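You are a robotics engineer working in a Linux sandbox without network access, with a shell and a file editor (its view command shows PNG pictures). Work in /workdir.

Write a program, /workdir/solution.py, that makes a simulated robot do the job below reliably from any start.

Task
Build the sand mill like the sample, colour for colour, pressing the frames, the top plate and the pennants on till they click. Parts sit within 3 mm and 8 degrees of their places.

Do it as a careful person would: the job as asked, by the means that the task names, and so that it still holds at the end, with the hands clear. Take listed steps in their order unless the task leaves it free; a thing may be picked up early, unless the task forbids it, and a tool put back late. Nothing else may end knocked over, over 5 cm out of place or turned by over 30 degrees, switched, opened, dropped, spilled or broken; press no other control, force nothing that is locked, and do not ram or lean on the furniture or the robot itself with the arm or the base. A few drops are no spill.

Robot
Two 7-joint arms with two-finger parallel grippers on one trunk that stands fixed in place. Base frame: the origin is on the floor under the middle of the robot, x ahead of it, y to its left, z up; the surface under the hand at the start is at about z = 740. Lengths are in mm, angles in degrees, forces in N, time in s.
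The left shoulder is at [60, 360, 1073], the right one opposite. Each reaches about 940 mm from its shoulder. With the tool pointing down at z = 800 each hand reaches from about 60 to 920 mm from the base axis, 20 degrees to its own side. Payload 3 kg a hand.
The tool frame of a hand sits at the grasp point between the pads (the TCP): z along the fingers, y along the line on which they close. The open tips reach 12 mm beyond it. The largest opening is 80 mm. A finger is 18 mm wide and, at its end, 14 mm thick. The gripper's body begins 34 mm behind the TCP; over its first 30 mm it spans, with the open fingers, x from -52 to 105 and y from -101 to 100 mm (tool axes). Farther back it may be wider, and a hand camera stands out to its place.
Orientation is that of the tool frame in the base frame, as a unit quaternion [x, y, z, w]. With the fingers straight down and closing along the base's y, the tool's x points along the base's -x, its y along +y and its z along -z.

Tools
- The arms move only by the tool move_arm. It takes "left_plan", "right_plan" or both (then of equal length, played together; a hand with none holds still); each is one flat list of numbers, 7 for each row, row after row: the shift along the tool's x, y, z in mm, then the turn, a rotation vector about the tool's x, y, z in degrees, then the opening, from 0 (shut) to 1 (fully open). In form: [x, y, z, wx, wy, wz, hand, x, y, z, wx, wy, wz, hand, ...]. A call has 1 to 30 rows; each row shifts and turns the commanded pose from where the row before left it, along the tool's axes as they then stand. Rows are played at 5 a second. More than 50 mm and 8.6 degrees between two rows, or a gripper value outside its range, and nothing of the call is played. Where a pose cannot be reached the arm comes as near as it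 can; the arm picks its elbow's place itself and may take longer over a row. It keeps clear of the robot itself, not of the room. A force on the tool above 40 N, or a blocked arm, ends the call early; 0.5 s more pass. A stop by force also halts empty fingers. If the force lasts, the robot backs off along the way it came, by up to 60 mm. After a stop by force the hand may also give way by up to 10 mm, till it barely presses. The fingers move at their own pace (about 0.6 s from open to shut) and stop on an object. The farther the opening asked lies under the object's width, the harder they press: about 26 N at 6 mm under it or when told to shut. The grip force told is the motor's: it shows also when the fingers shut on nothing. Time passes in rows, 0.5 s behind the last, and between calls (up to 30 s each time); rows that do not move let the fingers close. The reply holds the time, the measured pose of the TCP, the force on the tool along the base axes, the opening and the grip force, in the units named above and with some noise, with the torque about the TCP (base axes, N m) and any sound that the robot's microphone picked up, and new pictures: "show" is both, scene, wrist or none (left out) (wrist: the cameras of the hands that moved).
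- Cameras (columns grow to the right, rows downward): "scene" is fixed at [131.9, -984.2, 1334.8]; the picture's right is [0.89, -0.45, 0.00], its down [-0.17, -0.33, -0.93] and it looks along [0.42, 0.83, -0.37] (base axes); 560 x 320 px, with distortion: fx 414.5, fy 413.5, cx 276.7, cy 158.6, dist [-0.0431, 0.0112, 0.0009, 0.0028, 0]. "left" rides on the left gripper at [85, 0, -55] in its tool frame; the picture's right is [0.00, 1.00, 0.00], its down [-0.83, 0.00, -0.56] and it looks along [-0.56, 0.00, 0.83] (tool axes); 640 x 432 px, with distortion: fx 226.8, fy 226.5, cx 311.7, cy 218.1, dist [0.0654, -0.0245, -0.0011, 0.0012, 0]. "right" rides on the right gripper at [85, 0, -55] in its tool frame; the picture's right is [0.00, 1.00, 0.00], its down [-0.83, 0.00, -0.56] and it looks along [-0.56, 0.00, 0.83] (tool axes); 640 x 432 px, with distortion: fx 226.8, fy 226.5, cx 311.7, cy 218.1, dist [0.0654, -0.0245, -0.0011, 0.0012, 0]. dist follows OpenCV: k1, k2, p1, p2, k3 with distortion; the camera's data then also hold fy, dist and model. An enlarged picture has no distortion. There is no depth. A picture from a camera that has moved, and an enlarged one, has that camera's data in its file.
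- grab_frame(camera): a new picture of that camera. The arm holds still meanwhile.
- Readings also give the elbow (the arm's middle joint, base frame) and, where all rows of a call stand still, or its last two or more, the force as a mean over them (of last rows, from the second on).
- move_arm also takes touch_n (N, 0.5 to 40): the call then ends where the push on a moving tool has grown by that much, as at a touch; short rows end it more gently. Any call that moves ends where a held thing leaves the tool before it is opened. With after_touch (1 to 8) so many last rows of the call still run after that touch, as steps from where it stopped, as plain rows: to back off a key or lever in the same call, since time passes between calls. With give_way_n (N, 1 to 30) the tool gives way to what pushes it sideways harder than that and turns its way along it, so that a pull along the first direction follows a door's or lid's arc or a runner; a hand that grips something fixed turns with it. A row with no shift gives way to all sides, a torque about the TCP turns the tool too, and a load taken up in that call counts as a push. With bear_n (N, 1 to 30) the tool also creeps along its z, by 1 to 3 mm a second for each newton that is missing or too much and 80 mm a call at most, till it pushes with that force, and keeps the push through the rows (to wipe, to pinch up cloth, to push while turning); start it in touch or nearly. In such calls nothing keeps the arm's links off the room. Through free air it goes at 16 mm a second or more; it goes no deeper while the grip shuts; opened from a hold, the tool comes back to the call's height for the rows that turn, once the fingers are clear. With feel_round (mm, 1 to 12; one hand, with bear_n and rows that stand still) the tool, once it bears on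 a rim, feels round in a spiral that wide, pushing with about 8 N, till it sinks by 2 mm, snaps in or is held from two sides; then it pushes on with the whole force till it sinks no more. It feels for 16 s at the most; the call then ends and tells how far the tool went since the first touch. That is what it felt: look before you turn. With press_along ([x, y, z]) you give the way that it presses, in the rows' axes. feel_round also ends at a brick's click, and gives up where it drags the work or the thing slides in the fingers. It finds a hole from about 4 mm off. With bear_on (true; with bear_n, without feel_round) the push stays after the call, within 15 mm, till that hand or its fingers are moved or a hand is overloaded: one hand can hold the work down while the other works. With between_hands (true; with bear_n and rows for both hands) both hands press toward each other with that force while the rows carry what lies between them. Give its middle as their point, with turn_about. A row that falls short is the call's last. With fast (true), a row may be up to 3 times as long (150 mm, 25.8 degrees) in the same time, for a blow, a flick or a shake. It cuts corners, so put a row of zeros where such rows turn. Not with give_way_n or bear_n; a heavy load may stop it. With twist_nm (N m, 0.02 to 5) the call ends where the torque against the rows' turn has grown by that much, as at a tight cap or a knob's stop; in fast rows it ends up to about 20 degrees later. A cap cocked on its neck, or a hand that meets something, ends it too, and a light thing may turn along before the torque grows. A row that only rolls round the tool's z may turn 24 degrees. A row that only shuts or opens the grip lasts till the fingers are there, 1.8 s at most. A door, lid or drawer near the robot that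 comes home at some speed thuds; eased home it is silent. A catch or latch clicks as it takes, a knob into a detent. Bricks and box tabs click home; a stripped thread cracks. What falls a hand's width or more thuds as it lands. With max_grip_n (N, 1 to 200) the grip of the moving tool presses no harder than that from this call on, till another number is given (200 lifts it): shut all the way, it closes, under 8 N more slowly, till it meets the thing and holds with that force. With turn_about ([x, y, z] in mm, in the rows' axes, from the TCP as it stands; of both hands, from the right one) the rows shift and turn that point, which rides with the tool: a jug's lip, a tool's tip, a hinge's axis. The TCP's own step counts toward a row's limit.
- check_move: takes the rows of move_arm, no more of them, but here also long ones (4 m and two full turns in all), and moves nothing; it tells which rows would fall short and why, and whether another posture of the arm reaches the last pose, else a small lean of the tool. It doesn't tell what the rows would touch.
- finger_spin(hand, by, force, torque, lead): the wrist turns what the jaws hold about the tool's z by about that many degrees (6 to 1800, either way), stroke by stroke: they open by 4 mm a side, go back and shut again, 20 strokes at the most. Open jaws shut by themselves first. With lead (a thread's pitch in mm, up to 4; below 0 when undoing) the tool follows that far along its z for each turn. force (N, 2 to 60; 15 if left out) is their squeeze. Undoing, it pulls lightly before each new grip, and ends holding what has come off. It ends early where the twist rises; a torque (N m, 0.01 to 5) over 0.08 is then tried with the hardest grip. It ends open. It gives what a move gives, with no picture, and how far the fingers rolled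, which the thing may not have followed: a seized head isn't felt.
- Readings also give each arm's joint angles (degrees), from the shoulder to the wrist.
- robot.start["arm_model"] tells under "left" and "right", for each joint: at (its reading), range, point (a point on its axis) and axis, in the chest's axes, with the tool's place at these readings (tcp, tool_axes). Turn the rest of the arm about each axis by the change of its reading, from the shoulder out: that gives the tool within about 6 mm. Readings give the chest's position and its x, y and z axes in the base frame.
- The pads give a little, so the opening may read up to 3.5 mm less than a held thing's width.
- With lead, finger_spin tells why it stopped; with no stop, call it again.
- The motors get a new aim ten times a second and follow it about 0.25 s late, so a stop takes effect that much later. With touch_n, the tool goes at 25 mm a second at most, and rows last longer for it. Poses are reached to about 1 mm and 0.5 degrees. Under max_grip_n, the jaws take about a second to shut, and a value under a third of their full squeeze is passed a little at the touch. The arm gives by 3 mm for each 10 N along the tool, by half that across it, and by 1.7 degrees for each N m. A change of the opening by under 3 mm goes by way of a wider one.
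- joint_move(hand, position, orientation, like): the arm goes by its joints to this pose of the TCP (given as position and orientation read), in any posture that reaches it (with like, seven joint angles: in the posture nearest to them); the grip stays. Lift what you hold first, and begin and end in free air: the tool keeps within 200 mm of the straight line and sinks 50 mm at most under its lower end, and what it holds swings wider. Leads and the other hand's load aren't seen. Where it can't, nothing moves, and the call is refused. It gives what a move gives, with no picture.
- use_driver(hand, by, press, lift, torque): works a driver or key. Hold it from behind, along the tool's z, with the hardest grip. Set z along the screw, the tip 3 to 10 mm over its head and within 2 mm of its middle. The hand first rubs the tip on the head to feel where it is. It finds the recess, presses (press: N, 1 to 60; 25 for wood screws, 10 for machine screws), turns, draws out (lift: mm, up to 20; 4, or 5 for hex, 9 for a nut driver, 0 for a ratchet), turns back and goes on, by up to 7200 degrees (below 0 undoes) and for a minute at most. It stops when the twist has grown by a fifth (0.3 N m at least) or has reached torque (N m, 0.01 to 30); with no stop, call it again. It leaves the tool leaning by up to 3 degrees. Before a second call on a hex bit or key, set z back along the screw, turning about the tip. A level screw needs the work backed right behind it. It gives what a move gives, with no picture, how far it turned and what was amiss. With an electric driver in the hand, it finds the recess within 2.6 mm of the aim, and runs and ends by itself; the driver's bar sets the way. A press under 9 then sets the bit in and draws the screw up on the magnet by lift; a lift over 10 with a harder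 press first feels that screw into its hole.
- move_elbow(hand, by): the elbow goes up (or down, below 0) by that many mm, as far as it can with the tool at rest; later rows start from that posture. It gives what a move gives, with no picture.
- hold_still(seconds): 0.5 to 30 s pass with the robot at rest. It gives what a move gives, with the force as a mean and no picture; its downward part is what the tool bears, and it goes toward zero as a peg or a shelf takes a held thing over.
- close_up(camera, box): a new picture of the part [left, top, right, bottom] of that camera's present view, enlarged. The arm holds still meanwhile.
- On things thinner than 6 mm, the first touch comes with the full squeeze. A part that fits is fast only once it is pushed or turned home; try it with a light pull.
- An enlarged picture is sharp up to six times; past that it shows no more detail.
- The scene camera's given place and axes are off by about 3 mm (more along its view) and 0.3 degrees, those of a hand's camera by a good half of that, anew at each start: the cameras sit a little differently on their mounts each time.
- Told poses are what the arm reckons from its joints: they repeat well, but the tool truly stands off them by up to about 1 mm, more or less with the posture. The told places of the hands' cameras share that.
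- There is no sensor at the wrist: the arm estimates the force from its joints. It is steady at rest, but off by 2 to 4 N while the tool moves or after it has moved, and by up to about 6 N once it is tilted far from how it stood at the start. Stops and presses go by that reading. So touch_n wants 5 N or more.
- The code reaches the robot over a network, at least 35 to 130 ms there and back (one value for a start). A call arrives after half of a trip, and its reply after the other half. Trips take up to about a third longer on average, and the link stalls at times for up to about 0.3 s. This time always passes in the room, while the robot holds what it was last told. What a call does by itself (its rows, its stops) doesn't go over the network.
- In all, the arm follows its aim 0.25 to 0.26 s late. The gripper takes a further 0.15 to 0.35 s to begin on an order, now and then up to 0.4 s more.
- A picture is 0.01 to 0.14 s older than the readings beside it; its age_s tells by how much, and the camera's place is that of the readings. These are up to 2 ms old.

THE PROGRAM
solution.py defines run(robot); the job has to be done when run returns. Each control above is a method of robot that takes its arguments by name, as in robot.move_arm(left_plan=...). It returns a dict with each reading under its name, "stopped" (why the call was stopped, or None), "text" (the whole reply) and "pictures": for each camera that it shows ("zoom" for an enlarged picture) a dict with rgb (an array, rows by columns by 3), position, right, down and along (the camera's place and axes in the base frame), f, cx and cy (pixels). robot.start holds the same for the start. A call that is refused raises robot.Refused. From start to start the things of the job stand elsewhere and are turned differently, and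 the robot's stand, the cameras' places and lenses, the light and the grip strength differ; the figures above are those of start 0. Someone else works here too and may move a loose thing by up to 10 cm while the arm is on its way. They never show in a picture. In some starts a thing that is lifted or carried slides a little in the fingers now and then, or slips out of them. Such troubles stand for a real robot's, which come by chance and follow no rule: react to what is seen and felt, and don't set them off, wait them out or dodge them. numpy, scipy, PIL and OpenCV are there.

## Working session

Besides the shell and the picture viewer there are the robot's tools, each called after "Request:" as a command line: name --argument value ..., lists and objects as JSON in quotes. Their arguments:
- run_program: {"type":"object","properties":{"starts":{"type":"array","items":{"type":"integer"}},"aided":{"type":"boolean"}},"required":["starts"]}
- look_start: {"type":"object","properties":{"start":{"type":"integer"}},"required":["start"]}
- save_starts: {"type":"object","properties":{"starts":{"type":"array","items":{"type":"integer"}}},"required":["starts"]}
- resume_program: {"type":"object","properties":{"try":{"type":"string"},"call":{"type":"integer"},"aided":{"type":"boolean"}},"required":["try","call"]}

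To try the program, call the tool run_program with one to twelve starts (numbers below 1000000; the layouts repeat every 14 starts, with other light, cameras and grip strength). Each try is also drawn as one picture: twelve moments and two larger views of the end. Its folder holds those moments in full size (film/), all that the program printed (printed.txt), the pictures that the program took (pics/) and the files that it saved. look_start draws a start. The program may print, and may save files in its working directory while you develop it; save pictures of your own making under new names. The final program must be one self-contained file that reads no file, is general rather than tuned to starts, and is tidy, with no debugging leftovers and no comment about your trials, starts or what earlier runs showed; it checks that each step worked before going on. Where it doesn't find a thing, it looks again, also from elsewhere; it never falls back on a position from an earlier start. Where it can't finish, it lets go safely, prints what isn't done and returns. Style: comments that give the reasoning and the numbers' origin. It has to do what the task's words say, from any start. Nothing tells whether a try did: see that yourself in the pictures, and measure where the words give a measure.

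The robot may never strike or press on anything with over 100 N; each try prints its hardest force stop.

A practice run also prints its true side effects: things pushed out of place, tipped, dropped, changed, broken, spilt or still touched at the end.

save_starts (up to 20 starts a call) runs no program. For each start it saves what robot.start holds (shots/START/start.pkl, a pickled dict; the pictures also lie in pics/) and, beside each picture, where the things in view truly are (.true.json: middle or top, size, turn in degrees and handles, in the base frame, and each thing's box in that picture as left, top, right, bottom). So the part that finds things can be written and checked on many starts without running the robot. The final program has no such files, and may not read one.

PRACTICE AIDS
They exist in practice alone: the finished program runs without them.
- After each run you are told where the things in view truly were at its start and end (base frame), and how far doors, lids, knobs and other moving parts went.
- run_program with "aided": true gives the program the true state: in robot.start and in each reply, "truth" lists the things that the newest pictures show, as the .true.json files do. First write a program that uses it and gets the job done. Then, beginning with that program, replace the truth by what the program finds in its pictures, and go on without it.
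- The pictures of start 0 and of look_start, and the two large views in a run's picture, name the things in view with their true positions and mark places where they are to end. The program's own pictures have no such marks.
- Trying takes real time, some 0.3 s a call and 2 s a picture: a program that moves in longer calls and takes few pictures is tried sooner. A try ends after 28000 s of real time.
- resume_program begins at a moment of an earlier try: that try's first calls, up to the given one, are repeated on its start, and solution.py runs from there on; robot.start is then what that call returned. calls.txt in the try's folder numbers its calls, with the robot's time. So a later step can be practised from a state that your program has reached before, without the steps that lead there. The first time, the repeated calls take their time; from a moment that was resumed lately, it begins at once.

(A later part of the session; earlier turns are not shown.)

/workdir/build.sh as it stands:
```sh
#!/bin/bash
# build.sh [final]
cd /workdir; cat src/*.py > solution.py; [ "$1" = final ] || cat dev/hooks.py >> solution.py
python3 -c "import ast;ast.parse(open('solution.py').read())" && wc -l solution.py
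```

Request:
run_program --starts '[0,1,2,3,4,5,6,7,8,9,10,11]' --aided true

```text
start 0: the program ran to its end; ended at 277 s after 173 calls; force stops 0; side effects: none; picture: runs/047_start0/film.png
truly, at the start (base frame, mm): white catch pan middle [632.0, 7.0, 758.0], turned 154.0 degrees; purple pail middle [623.0, -82.0, 759.0], turned -141.0 degrees; yellow mill wheel middle [767.0, 258.0, 770.0], turned -90.0 degrees; pink mill wheel middle [678.0, 269.0, 770.0], turned 143.0 degrees; orange mill wheel middle [767.0, 158.0, 770.0], turned -90.0 degrees; yellow hopper middle [740.0, -202.0, 773.0], turned -90.0 degrees; green sieve middle [711.0, -124.0, 760.0], turned -159.0 degrees; blue frame middle [865.0, 148.0, 781.0], turned 100.0 degrees; red frame middle [885.0, 27.0, 781.0], turned 32.0 degrees; green frame middle [911.0, 252.0, 777.0], turned 93.0 degrees; white top plate middle [680.0, 115.0, 761.0], turned -90.0 degrees; red pennant middle [618.0, -135.0, 770.0], turned 87.0 degrees; red pennant middle [650.0, -227.0, 782.0], turned -50.0 degrees; paddle wheel axle middle [725.0, -359.0, 770.0], turned -90.0 degrees; sample mill middle [843.0, -161.0, 878.0], turned -90.0 degrees; steel weight middle [695.0, -468.0, 757.0], turned -86.0 degrees
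truly, at the end (base frame, mm): white catch pan middle [766.0, 51.0, 765.0], turned -89.0 degrees; purple pail middle [765.0, -14.0, 771.0], turned -177.0 degrees; yellow mill wheel middle [767.0, 258.0, 770.0], turned -90.0 degrees; pink mill wheel middle [678.0, 269.0, 770.0], turned 143.0 degrees; orange mill wheel middle [767.0, 158.0, 770.0], turned -90.0 degrees; yellow hopper middle [740.0, -202.0, 773.0], turned -90.0 degrees; green sieve middle [711.0, -124.0, 760.0], turned -159.0 degrees; blue frame middle [865.0, 148.0, 781.0], turned 100.0 degrees; red frame middle [885.0, 27.0, 781.0], turned 32.0 degrees; green frame middle [911.0, 252.0, 777.0], turned 93.0 degrees; white top plate middle [680.0, 115.0, 761.0], turned -90.0 degrees; red pennant middle [618.0, -135.0, 770.0], turned 87.0 degrees; red pennant middle [650.0, -227.0, 782.0], turned -50.0 degrees

start 1: the program ran to its end; ended at 210 s after 155 calls; force stops 0; side effects: none; picture: runs/047_start1/film.png
truly, at the start (base frame, mm): white catch pan middle [580.0, -147.0, 757.0], turned -99.0 degrees; purple pail middle [648.0, -171.0, 766.0], turned 89.0 degrees; yellow mill wheel middle [717.0, 108.0, 770.0], turned -90.0 degrees; pink mill wheel middle [601.0, 127.0, 770.0], turned 113.0 degrees; orange mill wheel middle [717.0, 8.0, 770.0], turned -90.0 degrees; yellow hopper middle [654.0, -354.0, 772.0], turned -88.0 degrees; green sieve middle [682.0, -257.0, 760.0], turned -90.0 degrees; blue frame middle [843.0, 17.0, 781.0], turned -64.0 degrees; red frame middle [814.0, -153.0, 781.0], turned 103.0 degrees; green frame middle [834.0, 134.0, 781.0], turned -129.0 degrees; white top plate middle [621.0, 16.0, 761.0], turned 31.0 degrees; red pennant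 middle [589.0, -264.0, 782.0], turned -151.0 degrees; red pennant middle [571.0, -364.0, 770.0], turned 157.0 degrees; sample mill middle [793.0, -311.0, 878.0], turned -90.0 degrees; teal mill foot middle [715.0, -121.0, 767.0], turned -90.0 degrees; mill work board middle [718.0, -120.0, 751.0], turned -90.0 degrees
truly, at the end (base frame, mm): white catch pan middle [715.0, -99.0, 765.0], turned -90.0 degrees; purple pail middle [716.0, -163.0, 771.0], turned 77.0 degrees; yellow mill wheel middle [717.0, 108.0, 770.0], turned -90.0 degrees; pink mill wheel middle [598.0, 126.0, 770.0], turned 114.0 degrees; orange mill wheel middle [717.0, 8.0, 770.0], turned -90.0 degrees; yellow hopper middle [654.0, -354.0, 772.0], turned -88.0 degrees; green sieve middle [682.0, -257.0, 760.0], turned -90.0 degrees; blue frame middle [843.0, 17.0, 781.0], turned -64.0 degrees; red frame middle [814.0, -153.0, 781.0], turned 103.0 degrees; green frame middle [834.0, 134.0, 781.0], turned -129.0 degrees; white top plate middle [621.0, 16.0, 761.0], turned 31.0 degrees; red pennant middle [589.0, -264.0, 782.0], turned -151.0 degrees; red pennant middle [571.0, -364.0, 770.0], turned 157.0 degrees

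start 2: the program ran to its end; ended at 193 s after 148 calls; force stops 0; side effects: none; picture: runs/047_start2/film.png
truly, at the start (base frame, mm): white catch pan middle [598.0, -43.0, 760.0], turned 38.0 degrees; purple pail middle [566.0, -142.0, 754.0], turned 21.0 degrees; yellow mill wheel middle [717.0, 208.0, 770.0], turned -90.0 degrees; pink mill wheel middle [634.0, 185.0, 770.0], turned -90.0 degrees; orange mill wheel middle [717.0, 108.0, 770.0], turned -90.0 degrees; yellow hopper middle [690.0, -252.0, 773.0], turned -90.0 degrees; green sieve middle [682.0, -157.0, 760.0], turned -90.0 degrees; blue frame middle [844.0, 108.0, 781.0], turned -150.0 degrees; red frame middle [812.0, 0.0, 781.0], turned -90.0 degrees; green frame middle [790.0, 221.0, 781.0], turned -30.0 degrees; white top plate middle [630.0, 65.0, 761.0], turned -90.0 degrees; red pennant middle [834.0, -83.0, 782.0], turned -16.0 degrees; red pennant middle [620.0, -255.0, 782.0], turned -90.0 degrees; sample mill middle [793.0, -211.0, 878.0], turned -90.0 degrees; teal mill foot middle [715.0, -21.0, 767.0], turned -90.0 degrees; mill work board middle [718.0, -20.0, 751.0], turned -90.0 degrees
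truly, at the end (base frame, mm): white catch pan middle [716.0, 0.0, 765.0], turned 90.0 degrees; purple pail middle [716.0, -64.0, 771.0], turned 22.0 degrees; yellow mill wheel middle [717.0, 208.0, 770.0], turned -90.0 degrees; pink mill wheel middle [634.0, 185.0, 770.0], turned -90.0 degrees; orange mill wheel middle [717.0, 108.0, 770.0], turned -90.0 degrees; yellow hopper middle [690.0, -252.0, 773.0], turned -90.0 degrees; green sieve middle [682.0, -157.0, 760.0], turned -90.0 degrees; blue frame middle [844.0, 108.0, 781.0], turned -150.0 degrees; red frame middle [812.0, 0.0, 781.0], turned -90.0 degrees; green frame middle [790.0, 221.0, 781.0], turned -30.0 degrees; white top plate middle [630.0, 65.0, 761.0], turned -90.0 degrees; red pennant middle [834.0, -83.0, 782.0], turned -16.0 degrees; red pennant middle [620.0, -255.0, 782.0], turned -90.0 degrees

start 3: the program ran to its end; ended at 255 s after 191 calls; force stops 0; side effects: none; picture: runs/047_start3/film.png
truly, at the start (base frame, mm): white catch pan middle [585.0, -133.0, 759.0], turned -122.0 degrees; purple pail middle [571.0, 66.0, 754.0], turned -19.0 degrees; yellow mill wheel middle [717.0, 208.0, 770.0], turned -90.0 degrees; pink mill wheel middle [617.0, 243.0, 770.0], turned -45.0 degrees; orange mill wheel middle [717.0, 108.0, 770.0], turned -90.0 degrees; yellow hopper middle [690.0, -252.0, 773.0], turned -90.0 degrees; green sieve middle [701.0, -126.0, 760.0], turned 0.0 degrees; blue frame middle [834.0, 115.0, 781.0], turned -145.0 degrees; red frame middle [861.0, -10.0, 777.0], turned 82.0 degrees; green frame middle [837.0, 226.0, 781.0], turned -75.0 degrees; white top plate middle [630.0, 65.0, 761.0], turned -90.0 degrees; red pennant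 middle [796.0, -106.0, 782.0], turned 62.0 degrees; red pennant middle [607.0, -249.0, 782.0], turned 9.0 degrees; sample mill middle [793.0, -211.0, 878.0], turned -90.0 degrees; paddle wheel axle middle [675.0, -409.0, 770.0], turned -90.0 degrees; teal mill foot middle [715.0, -21.0, 767.0], turned -90.0 degrees
truly, at the end (base frame, mm): white catch pan middle [715.0, 2.0, 765.0], turned -90.0 degrees; purple pail middle [715.0, -63.0, 771.0], turned 45.0 degrees; yellow mill wheel middle [717.0, 208.0, 770.0], turned -90.0 degrees; pink mill wheel middle [615.0, 241.0, 770.0], turned -45.0 degrees; orange mill wheel middle [717.0, 108.0, 770.0], turned -90.0 degrees; yellow hopper middle [690.0, -252.0, 773.0], turned -90.0 degrees; green sieve middle [701.0, -126.0, 760.0], turned 0.0 degrees; blue frame middle [834.0, 115.0, 781.0], turned -145.0 degrees; red frame middle [861.0, -10.0, 777.0], turned 82.0 degrees; green frame middle [837.0, 226.0, 781.0], turned -75.0 degrees; white top plate middle [630.0, 65.0, 761.0], turned -90.0 degrees; red pennant middle [796.0, -106.0, 782.0], turned 62.0 degrees; red pennant middle [607.0, -249.0, 782.0], turned 9.0 degrees

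start 4: the program ran to its end; ended at 195 s after 138 calls; force stops 0; side effects: none; picture: runs/047_start4/film.png
truly, at the start (base frame, mm): white catch pan middle [600.0, -166.0, 760.0], turned -45.0 degrees; purple pail middle [502.0, -117.0, 754.0], turned -54.0 degrees; yellow mill wheel middle [502.0, 88.0, 770.0], turned -45.0 degrees; pink mill wheel middle [374.0, -9.0, 758.0], turned -56.0 degrees; orange mill wheel middle [572.0, 18.0, 770.0], turned -45.0 degrees; yellow hopper middle [808.0, -256.0, 773.0], turned -45.0 degrees; green sieve middle [745.0, -190.0, 760.0], turned 140.0 degrees; blue frame middle [637.0, 84.0, 776.0], turned 131.0 degrees; red frame middle [774.0, -9.0, 781.0], turned 143.0 degrees; green frame middle [548.0, 167.0, 781.0], turned -72.0 degrees; white top plate middle [541.0, -74.0, 761.0], turned -45.0 degrees; red pennant middle [750.0, -327.0, 782.0], turned 135.0 degrees; red pennant middle [679.0, -220.0, 782.0], turned -39.0 degrees; teal mill foot middle [662.0, -75.0, 767.0], turned -45.0 degrees; mill work board middle [663.0, -73.0, 751.0], turned -45.0 degrees; sample mill middle [852.0, -155.0, 878.0], turned -45.0 degrees
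truly, at the end (base frame, mm): white catch pan middle [647.0, -60.0, 765.0], turned -45.0 degrees; purple pail middle [693.0, -106.0, 771.0], turned -14.0 degrees; yellow mill wheel middle [502.0, 88.0, 770.0], turned -45.0 degrees; pink mill wheel middle [374.0, -9.0, 758.0], turned -56.0 degrees; orange mill wheel middle [572.0, 18.0, 770.0], turned -45.0 degrees; yellow hopper middle [808.0, -256.0, 773.0], turned -45.0 degrees; green sieve middle [745.0, -190.0, 760.0], turned 140.0 degrees; blue frame middle [637.0, 84.0, 776.0], turned 131.0 degrees; red frame middle [774.0, -9.0, 781.0], turned 143.0 degrees; green frame middle [548.0, 167.0, 781.0], turned -72.0 degrees; white top plate middle [541.0, -74.0, 761.0], turned -45.0 degrees; red pennant middle [750.0, -327.0, 782.0], turned 135.0 degrees; red pennant middle [679.0, -220.0, 782.0], turned -39.0 degrees

start 5: the program ran to its end; ended at 270 s after 166 calls; force stops 0; side effects: none; picture: runs/047_start5/film.png
truly, at the start (base frame, mm): white catch pan middle [630.0, -95.0, 760.0], turned -2.0 degrees; purple pail middle [874.0, -138.0, 754.0], turned -46.0 degrees; yellow mill wheel middle [717.0, 158.0, 770.0], turned -90.0 degrees; pink mill wheel middle [639.0, 191.0, 770.0], turned -92.0 degrees; orange mill wheel middle [717.0, 58.0, 770.0], turned -90.0 degrees; yellow hopper middle [690.0, -302.0, 773.0], turned -90.0 degrees; green sieve middle [682.0, -207.0, 760.0], turned -90.0 degrees; blue frame middle [854.0, 72.0, 779.0], turned 168.0 degrees; red frame middle [794.0, -99.0, 781.0], turned -93.0 degrees; green frame middle [789.0, 152.0, 781.0], turned 92.0 degrees; white top plate middle [630.0, 15.0, 761.0], turned -90.0 degrees; red pennant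 middle [575.0, -92.0, 770.0], turned -61.0 degrees; red pennant middle [605.0, -331.0, 782.0], turned 141.0 degrees; sample mill middle [793.0, -261.0, 878.0], turned -90.0 degrees; paddle wheel axle middle [675.0, -459.0, 770.0], turned -90.0 degrees; teal mill foot middle [715.0, -71.0, 767.0], turned -90.0 degrees
truly, at the end (base frame, mm): white catch pan middle [715.0, -50.0, 765.0], turned 90.0 degrees; purple pail middle [880.0, -136.0, 759.0], turned -22.0 degrees; yellow mill wheel middle [717.0, 158.0, 770.0], turned -90.0 degrees; pink mill wheel middle [639.0, 191.0, 770.0], turned -92.0 degrees; orange mill wheel middle [717.0, 58.0, 770.0], turned -90.0 degrees; yellow hopper middle [690.0, -302.0, 773.0], turned -90.0 degrees; green sieve middle [682.0, -207.0, 760.0], turned -90.0 degrees; blue frame middle [854.0, 72.0, 779.0], turned 168.0 degrees; red frame middle [634.0, -89.0, 781.0], turned -30.0 degrees; green frame middle [789.0, 152.0, 781.0], turned 92.0 degrees; white top plate middle [630.0, 15.0, 761.0], turned -90.0 degrees; red pennant middle [575.0, -92.0, 770.0], turned -61.0 degrees; red pennant middle [605.0, -331.0, 782.0], turned 141.0 degrees

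start 6: the program ran to its end; ended at 237 s after 176 calls; force stops 0; side effects: none; picture: runs/047_start6/film.png
truly, at the start (base frame, mm): white catch pan middle [630.0, 5.0, 760.0], turned -2.0 degrees; purple pail middle [594.0, -108.0, 766.0], turned -54.0 degrees; yellow mill wheel middle [717.0, 258.0, 770.0], turned -90.0 degrees; pink mill wheel middle [622.0, 261.0, 770.0], turned 5.0 degrees; orange mill wheel middle [757.0, 160.0, 770.0], turned 60.0 degrees; yellow hopper middle [690.0, -202.0, 773.0], turned -90.0 degrees; green sieve middle [689.0, -114.0, 760.0], turned -170.0 degrees; blue frame middle [839.0, 158.0, 781.0], turned -100.0 degrees; red frame middle [858.0, 44.0, 778.0], turned -66.0 degrees; green frame middle [859.0, 279.0, 778.0], turned 180.0 degrees; white top plate middle [630.0, 115.0, 761.0], turned -90.0 degrees; red pennant middle [579.0, 121.0, 770.0], turned 108.0 degrees; red pennant middle [783.0, -38.0, 782.0], turned 126.0 degrees; sample mill middle [793.0, -161.0, 878.0], turned -90.0 degrees; paddle wheel axle middle [675.0, -359.0, 770.0], turned -90.0 degrees; steel weight middle [645.0, -468.0, 757.0], turned -86.0 degrees
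truly, at the end (base frame, mm): white catch pan middle [715.0, 50.0, 765.0], turned -91.0 degrees; purple pail middle [714.0, -15.0, 771.0], turned -61.0 degrees; yellow mill wheel middle [717.0, 258.0, 770.0], turned -90.0 degrees; pink mill wheel middle [622.0, 258.0, 770.0], turned 5.0 degrees; orange mill wheel middle [759.0, 159.0, 770.0], turned 60.0 degrees; yellow hopper middle [690.0, -202.0, 773.0], turned -90.0 degrees; green sieve middle [689.0, -114.0, 760.0], turned -170.0 degrees; blue frame middle [839.0, 158.0, 781.0], turned -100.0 degrees; red frame middle [858.0, 44.0, 778.0], turned -66.0 degrees; green frame middle [859.0, 279.0, 778.0], turned 180.0 degrees; white top plate middle [630.0, 115.0, 761.0], turned -90.0 degrees; red pennant middle [579.0, 121.0, 770.0], turned 108.0 degrees; red pennant middle [783.0, -38.0, 782.0], turned 126.0 degrees

start 7: the program ran to its end; ended at 376 s after 238 calls; force stops 0; side effects: none; picture: runs/047_start7/film.png
truly, at the start (base frame, mm): white catch pan middle [736.0, -342.0, 756.0], turned 56.0 degrees; purple pail middle [717.0, 98.0, 754.0], turned 43.0 degrees; yellow mill wheel middle [471.0, 109.0, 770.0], turned 33.0 degrees; pink mill wheel middle [459.0, 14.0, 770.0], turned -45.0 degrees; orange mill wheel middle [522.0, 71.0, 770.0], turned -138.0 degrees; yellow hopper middle [808.0, -256.0, 773.0], turned -45.0 degrees; green sieve middle [735.0, -194.0, 760.0], turned -45.0 degrees; blue frame middle [627.0, 49.0, 781.0], turned -117.0 degrees; red frame middle [740.0, -16.0, 781.0], turned -126.0 degrees; green frame middle [567.0, 185.0, 781.0], turned -176.0 degrees; white top plate middle [527.0, -34.0, 761.0], turned -137.0 degrees; red pennant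 middle [604.0, -210.0, 770.0], turned 139.0 degrees; red pennant middle [785.0, -61.0, 782.0], turned -92.0 degrees; teal mill foot middle [662.0, -75.0, 767.0], turned -45.0 degrees; sample mill middle [852.0, -155.0, 878.0], turned -45.0 degrees; mill work board middle [663.0, -72.0, 751.0], turned -45.0 degrees
truly, at the end (base frame, mm): white catch pan middle [648.0, -61.0, 765.0], turned 135.0 degrees; purple pail middle [692.0, -105.0, 771.0], turned 36.0 degrees; yellow mill wheel middle [471.0, 109.0, 770.0], turned 33.0 degrees; pink mill wheel middle [459.0, 14.0, 770.0], turned -45.0 degrees; orange mill wheel middle [522.0, 71.0, 770.0], turned -138.0 degrees; yellow hopper middle [808.0, -256.0, 773.0], turned -45.0 degrees; green sieve middle [735.0, -194.0, 760.0], turned -45.0 degrees; blue frame middle [592.0, -119.0, 781.0], turned 165.0 degrees; red frame middle [660.0, -195.0, 781.0], turned -135.0 degrees; green frame middle [567.0, 185.0, 781.0], turned -176.0 degrees; white top plate middle [527.0, -34.0, 761.0], turned -137.0 degrees; red pennant middle [604.0, -210.0, 770.0], turned 139.0 degrees; red pennant middle [785.0, -61.0, 782.0], turned -92.0 degrees

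start 8: the program ran to its end; ended at 281 s after 186 calls; force stops 0; side effects: none; picture: runs/047_start8/film.png
truly, at the start (base frame, mm): white catch pan middle [586.0, 50.0, 759.0], turned 1.0 degrees; purple pail middle [559.0, 11.0, 755.0], turned -100.0 degrees; yellow mill wheel middle [717.0, 308.0, 770.0], turned -90.0 degrees; pink mill wheel middle [642.0, 318.0, 770.0], turned -38.0 degrees; orange mill wheel middle [692.0, 197.0, 770.0], turned -80.0 degrees; yellow hopper middle [710.0, -178.0, 772.0], turned -82.0 degrees; green sieve middle [805.0, 103.0, 760.0], turned 2.0 degrees; blue frame middle [829.0, 7.0, 781.0], turned -5.0 degrees; red frame middle [794.0, 215.0, 781.0], turned 71.0 degrees; green frame middle [817.0, 318.0, 781.0], turned 91.0 degrees; white top plate middle [630.0, 165.0, 761.0], turned -90.0 degrees; red pennant middle [566.0, 146.0, 770.0], turned -28.0 degrees; red pennant middle [587.0, -143.0, 770.0], turned -36.0 degrees; sample mill middle [793.0, -111.0, 878.0], turned -90.0 degrees; teal mill foot middle [715.0, 79.0, 767.0], turned -90.0 degrees; paddle wheel axle middle [675.0, -309.0, 770.0], turned -90.0 degrees
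truly, at the end (base frame, mm): white catch pan middle [715.0, 101.0, 765.0], turned -91.0 degrees; purple pail middle [715.0, 36.0, 771.0], turned -124.0 degrees; yellow mill wheel middle [717.0, 308.0, 770.0], turned -90.0 degrees; pink mill wheel middle [642.0, 318.0, 770.0], turned -38.0 degrees; orange mill wheel middle [692.0, 197.0, 770.0], turned -80.0 degrees; yellow hopper middle [710.0, -178.0, 772.0], turned -82.0 degrees; green sieve middle [805.0, 103.0, 760.0], turned 2.0 degrees; blue frame middle [829.0, 7.0, 781.0], turned -5.0 degrees; red frame middle [794.0, 215.0, 781.0], turned 71.0 degrees; green frame middle [817.0, 318.0, 781.0], turned 91.0 degrees; white top plate middle [630.0, 165.0, 761.0], turned -90.0 degrees; red pennant middle [566.0, 146.0, 770.0], turned -28.0 degrees; red pennant middle [587.0, -143.0, 770.0], turned -36.0 degrees

start 9: the program ran to its end; ended at 202 s after 147 calls; force stops 0; side effects: none; picture: runs/047_start9/film.png
truly, at the start (base frame, mm): white catch pan middle [630.0, -145.0, 760.0], turned -2.0 degrees; purple pail middle [595.0, -222.0, 766.0], turned 47.0 degrees; yellow mill wheel middle [717.0, 108.0, 770.0], turned -90.0 degrees; pink mill wheel middle [625.0, 148.0, 770.0], turned 11.0 degrees; orange mill wheel middle [717.0, 8.0, 770.0], turned -90.0 degrees; yellow hopper middle [642.0, -294.0, 772.0], turned 5.0 degrees; green sieve middle [704.0, -267.0, 760.0], turned 36.0 degrees; blue frame middle [843.0, 3.0, 781.0], turned 107.0 degrees; red frame middle [865.0, -143.0, 776.0], turned -88.0 degrees; green frame middle [805.0, 108.0, 781.0], turned -87.0 degrees; white top plate middle [630.0, -35.0, 761.0], turned -90.0 degrees; red pennant middle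 [782.0, -198.0, 782.0], turned -17.0 degrees; red pennant middle [595.0, -377.0, 782.0], turned 152.0 degrees; sample mill middle [793.0, -311.0, 878.0], turned -90.0 degrees; teal mill foot middle [715.0, -121.0, 767.0], turned -90.0 degrees; paddle wheel axle middle [675.0, -509.0, 770.0], turned -90.0 degrees
truly, at the end (base frame, mm): white catch pan middle [716.0, -100.0, 765.0], turned 90.0 degrees; purple pail middle [715.0, -163.0, 771.0], turned 109.0 degrees; yellow mill wheel middle [717.0, 108.0, 770.0], turned -90.0 degrees; pink mill wheel middle [626.0, 145.0, 770.0], turned 11.0 degrees; orange mill wheel middle [717.0, 8.0, 770.0], turned -90.0 degrees; yellow hopper middle [642.0, -294.0, 772.0], turned 5.0 degrees; green sieve middle [704.0, -267.0, 760.0], turned 36.0 degrees; blue frame middle [843.0, 3.0, 781.0], turned 107.0 degrees; red frame middle [865.0, -143.0, 776.0], turned -88.0 degrees; green frame middle [805.0, 108.0, 781.0], turned -87.0 degrees; white top plate middle [630.0, -35.0, 761.0], turned -90.0 degrees; red pennant middle [782.0, -198.0, 782.0], turned -17.0 degrees; red pennant middle [595.0, -377.0, 782.0], turned 152.0 degrees

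start 10: the program ran to its end; ended at 197 s after 154 calls; force stops 0; side effects: none; picture: runs/047_start10/film.png
truly, at the start (base frame, mm): white catch pan middle [630.0, 5.0, 760.0], turned -2.0 degrees; purple pail middle [572.0, -86.0, 754.0], turned 22.0 degrees; yellow mill wheel middle [690.0, 294.0, 769.0], turned 82.0 degrees; pink mill wheel middle [634.0, 235.0, 770.0], turned -90.0 degrees; orange mill wheel middle [717.0, 158.0, 770.0], turned -90.0 degrees; yellow hopper middle [690.0, -202.0, 773.0], turned -90.0 degrees; green sieve middle [689.0, -113.0, 760.0], turned -150.0 degrees; blue frame middle [817.0, 122.0, 781.0], turned -59.0 degrees; red frame middle [823.0, 4.0, 781.0], turned -2.0 degrees; green frame middle [854.0, 299.0, 777.0], turned 15.0 degrees; white top plate middle [630.0, 115.0, 761.0], turned -90.0 degrees; red pennant middle [562.0, -30.0, 770.0], turned -76.0 degrees; red pennant middle [783.0, -53.0, 782.0], turned 143.0 degrees; sample mill middle [793.0, -161.0, 878.0], turned -90.0 degrees; paddle wheel axle middle [675.0, -359.0, 770.0], turned -90.0 degrees; teal mill foot middle [715.0, 29.0, 767.0], turned -90.0 degrees
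truly, at the end (base frame, mm): white catch pan middle [716.0, 49.0, 765.0], turned -90.0 degrees; purple pail middle [716.0, -14.0, 771.0], turned 118.0 degrees; yellow mill wheel middle [690.0, 294.0, 769.0], turned 82.0 degrees; pink mill wheel middle [634.0, 235.0, 770.0], turned -90.0 degrees; orange mill wheel middle [717.0, 158.0, 770.0], turned -90.0 degrees; yellow hopper middle [690.0, -202.0, 773.0], turned -90.0 degrees; green sieve middle [689.0, -113.0, 760.0], turned -150.0 degrees; blue frame middle [817.0, 122.0, 781.0], turned -59.0 degrees; red frame middle [823.0, 4.0, 781.0], turned -2.0 degrees; green frame middle [854.0, 299.0, 777.0], turned 15.0 degrees; white top plate middle [630.0, 115.0, 761.0], turned -90.0 degrees; red pennant middle [562.0, -30.0, 770.0], turned -76.0 degrees; red pennant middle [783.0, -53.0, 782.0], turned 143.0 degrees

start 11: the program ran to its end; ended at 198 s after 158 calls; force stops 0; side effects: none; picture: runs/047_start11/film.png
truly, at the start (base frame, mm): white catch pan middle [605.0, -88.0, 760.0], turned -25.0 degrees; purple pail middle [575.0, -192.0, 754.0], turned -13.0 degrees; yellow mill wheel middle [773.0, 208.0, 770.0], turned -74.0 degrees; pink mill wheel middle [609.0, 209.0, 770.0], turned -140.0 degrees; orange mill wheel middle [717.0, 108.0, 770.0], turned -90.0 degrees; yellow hopper middle [690.0, -252.0, 773.0], turned -90.0 degrees; green sieve middle [682.0, -157.0, 760.0], turned -90.0 degrees; blue frame middle [805.0, 105.0, 781.0], turned -93.0 degrees; red frame middle [854.0, 13.0, 780.0], turned 158.0 degrees; green frame middle [868.0, 195.0, 779.0], turned 100.0 degrees; white top plate middle [601.0, 83.0, 761.0], turned -122.0 degrees; red pennant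 middle [620.0, -192.0, 782.0], turned -90.0 degrees; red pennant middle [601.0, -262.0, 782.0], turned 57.0 degrees; paddle wheel axle middle [675.0, -409.0, 770.0], turned -90.0 degrees; teal mill foot middle [715.0, -21.0, 767.0], turned -90.0 degrees; sample mill middle [793.0, -211.0, 878.0], turned -90.0 degrees
truly, at the end (base frame, mm): white catch pan middle [715.0, 1.0, 765.0], turned -90.0 degrees; purple pail middle [715.0, -64.0, 771.0], turned -62.0 degrees; yellow mill wheel middle [773.0, 208.0, 770.0], turned -74.0 degrees; pink mill wheel middle [609.0, 209.0, 770.0], turned -140.0 degrees; orange mill wheel middle [717.0, 108.0, 770.0], turned -90.0 degrees; yellow hopper middle [690.0, -252.0, 773.0], turned -90.0 degrees; green sieve middle [681.0, -159.0, 760.0], turned -87.0 degrees; blue frame middle [805.0, 105.0, 781.0], turned -93.0 degrees; red frame middle [854.0, 13.0, 780.0], turned 158.0 degrees; green frame middle [868.0, 195.0, 779.0], turned 100.0 degrees; white top plate middle [601.0, 83.0, 761.0], turned -122.0 degrees; red pennant middle [620.0, -192.0, 782.0], turned -90.0 degrees; red pennant middle [601.0, -262.0, 782.0], turned 57.0 degrees
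```

```bash
cd /workdir && grep -c "it has moved" runs/047*/log.txt; grep "CRASH" runs/047*/log.txt; for s in 0 5; do echo == $s; grep "pail\|DROP\|!!\|STOP" runs/047_start$s/log.txt | cut -c1-190; done
```

```text
runs/047_start0/log.txt:1
runs/047_start1/log.txt:0
runs/047_start10/log.txt:1
runs/047_start11/log.txt:0
runs/047_start2/log.txt:0
runs/047_start3/log.txt:1
runs/047_start4/log.txt:0
runs/047_start5/log.txt:0
runs/047_start6/log.txt:2
runs/047_start7/log.txt:1
runs/047_start8/log.txt:0
runs/047_start9/log.txt:1
== 0
[15s c22 p17]   identify [ 111. -148.   15.] 35 -> purple pail 0.58 [ 111.  -136.9   -5.5] y-12.2 t27.5 err[ 0.1 -0.9 -0.1] 1.0s
[15s c23 p18]   identify [ 111. -143.    7.] 12 -> purple pail 0.66 [ 111.3 -136.4   -5.4] y1.2 t27.9 err[ 0.3 -0.5 -0. ] 0.3s
[125s c76 p35] MOVE purple pail seat left cost 1.9 w32 s0 [ 111. -148.   18.] yaw-62 pitch-5 roll14 -> [41. -1. 30.] yaw30 pitch20 roll-0
[130s c78 p36]   measure purple pail [ 110.6 -135.2   -5.3] y11.9 t29.1 moved[-0.7  1.2  0.1] s0.81 err[-0.3  0.5 -0.1]
[141s c86 p37] DROP purple pail [ 53. -29.  70.] yaw12 pitch17 roll6
[145s c89 p37] !! purple pail: practice drop
[155s c95 p38]   identify [ 71. -12.  15.] 35 -> purple pail 0.66 [ 58.9 -24.6  33.1] y-15.1 t150.1 err[ 6.4  3.5 -2. ] 0.9s
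[155s c96 p39]   identify [ 61. -18.  21.] 12 -> purple pail 0.51 [61.2 -4.2  8.3] y-3.4 t37.9 err[ 5.9  8.7 -3.7] 0.8s
[184s c112 p42] MOVE purple pail seat right cost 3.0 w32 s0 [ 59. -20.  29.] yaw-97 pitch-28 roll0 -> [43. -0. 30.] yaw180 pitch10 roll0
[193s c116 p43]   identify [ 60. -13.  19.] 15 -> purple pail 0.53 [ 50.9 -19.5   5.7] y18.9 t23.0 err[-0.2 -2.6 -4.4] 1.0s
[193s c116 p43]   measure purple pail [ 50.9 -19.5   5.7] y18.9 t23.0 moved[-10.2 -15.4  -2.6] s0.53 err[-0.2 -2.6 -4.4]
[193s c116 p43] !! purple pail: it has moved
[225s c136 p49] MOVE purple pail seat right cost 2.8 w32 s0 [ 57. -27.  30.] yaw-70 pitch-12 roll-6 -> [43. -0. 30.] yaw180 pitch10 roll0
[235s c140 p50]   identify [ 54. -24.  19.] 15 -> purple pail 0.58 [ 52.  -20.3   5.9] y2.1 t23.2 err[ 0.9 -3.4 -4.2] 1.3s
[235s c140 p50]   measure purple pail [ 51.9 -20.3   5.9] y12.4 t23.2 moved[ 1.  -0.7  0.2] s0.58 err[ 0.9 -3.4 -4.2]
[263s c164 p54]   check purple pail [ 1.7 -0.6  0.7] [-0.1 -0.4  0. ] s0.85
[270s c169 p56]   check purple pail [ 2.1 -0.9  0.3] [-0.5  0.3 -0. ] s0.78
[277s c173 p56] !! Not done: the blue frame is not in its place; the yellow wheel is not in its place; the red frame is not in its place; the pink wheel is not in its place; the green frame 
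== 5
[17s c24 p19]   identify [ 66. 159.  15.] 35 -> purple pail 0.69 [ 67.3 158.  -12.2] y52.8 t0.0 err[ 0.7 -2.2 -0.2] 0.3s
[17s c25 p20]   identify [ 67. 158.   2.] 12 -> purple pail 0.57 [ 66.9 157.7 -11.9] y-1.0 t0.0 err[ 0.3 -2.4  0.1] 0.8s
[142s c92 p40] MOVE purple pail ASIDE right cost 50.8 w5 s10 [ 46. 152.  21.] yaw105 pitch25 roll-18 -> [  97. -116.   36.] yaw180 pitch30 roll0
[154s c95 p41]   measure purple pail [ 66.7 158.6 -11.9] y-6.7 t0.0 moved[-0.2  0.9 -0. ] s0.57 err[ 0.1 -1.5  0.1]
[164s c103 p42] DROP purple pail [ 35. 151. 139.] yaw105 pitch25 roll-18
[168s c106 p42] !! purple pail: practice drop
[176s c111 p43]   identify [ 66. 159.  15.] 35 -> purple pail 0.66 [ 65.5 155.2  -3.2] y155.3 t49.6 err[ 1.2 -0.2 -1.1] 0.7s
[176s c112 p44]   identify [ 66. 166.   6.] 12 -> purple pail 0.45 [ 65.  152.3  -0.9] y-27.0 t56.6 err[ 0.8 -2.1 -0.2] 0.9s
[186s c118 p47] !! purple pail: no grasp is within reach
[206s c128 p51] !! purple pail: no grasp is within reach
[216s c133 p53]   identify [ 65. 164.   7.] 15 -> purple pail 0.47 [ 65.1 154.2  -2. ] y-8.1 t50.8 err[ 0.9 -1.1 -0.2] 0.6s
[216s c133 p53]   measure purple pail [ 65.1 154.2  -2. ] y-8.1 t50.8 moved[ 0.1  1.8 -1.2] s0.47 err[ 0.9 -1.1 -0.2]
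[226s c142 p59] !! purple pail: no grasp is within reach
[244s c152 p63] !! purple pail: no grasp is within reach
[270s c166 p68] !! Not done: the purple pail is not in its place; the blue frame is not in its place; the yellow wheel is not in its place; the red frame is not in its place; the pink wheel 
```

```bash
cd /workdir && ./build.sh final && cp solution.py solution_048.py && grep -n "print(" solution.py
```

```text
2435 solution.py
2368:            print(f'{part}: {trouble}')
2430:        print('Stopped:', trouble)
2435:    print('Not done: ' + '; '.join(undone) if undone else 'The sand mill is built.')
```

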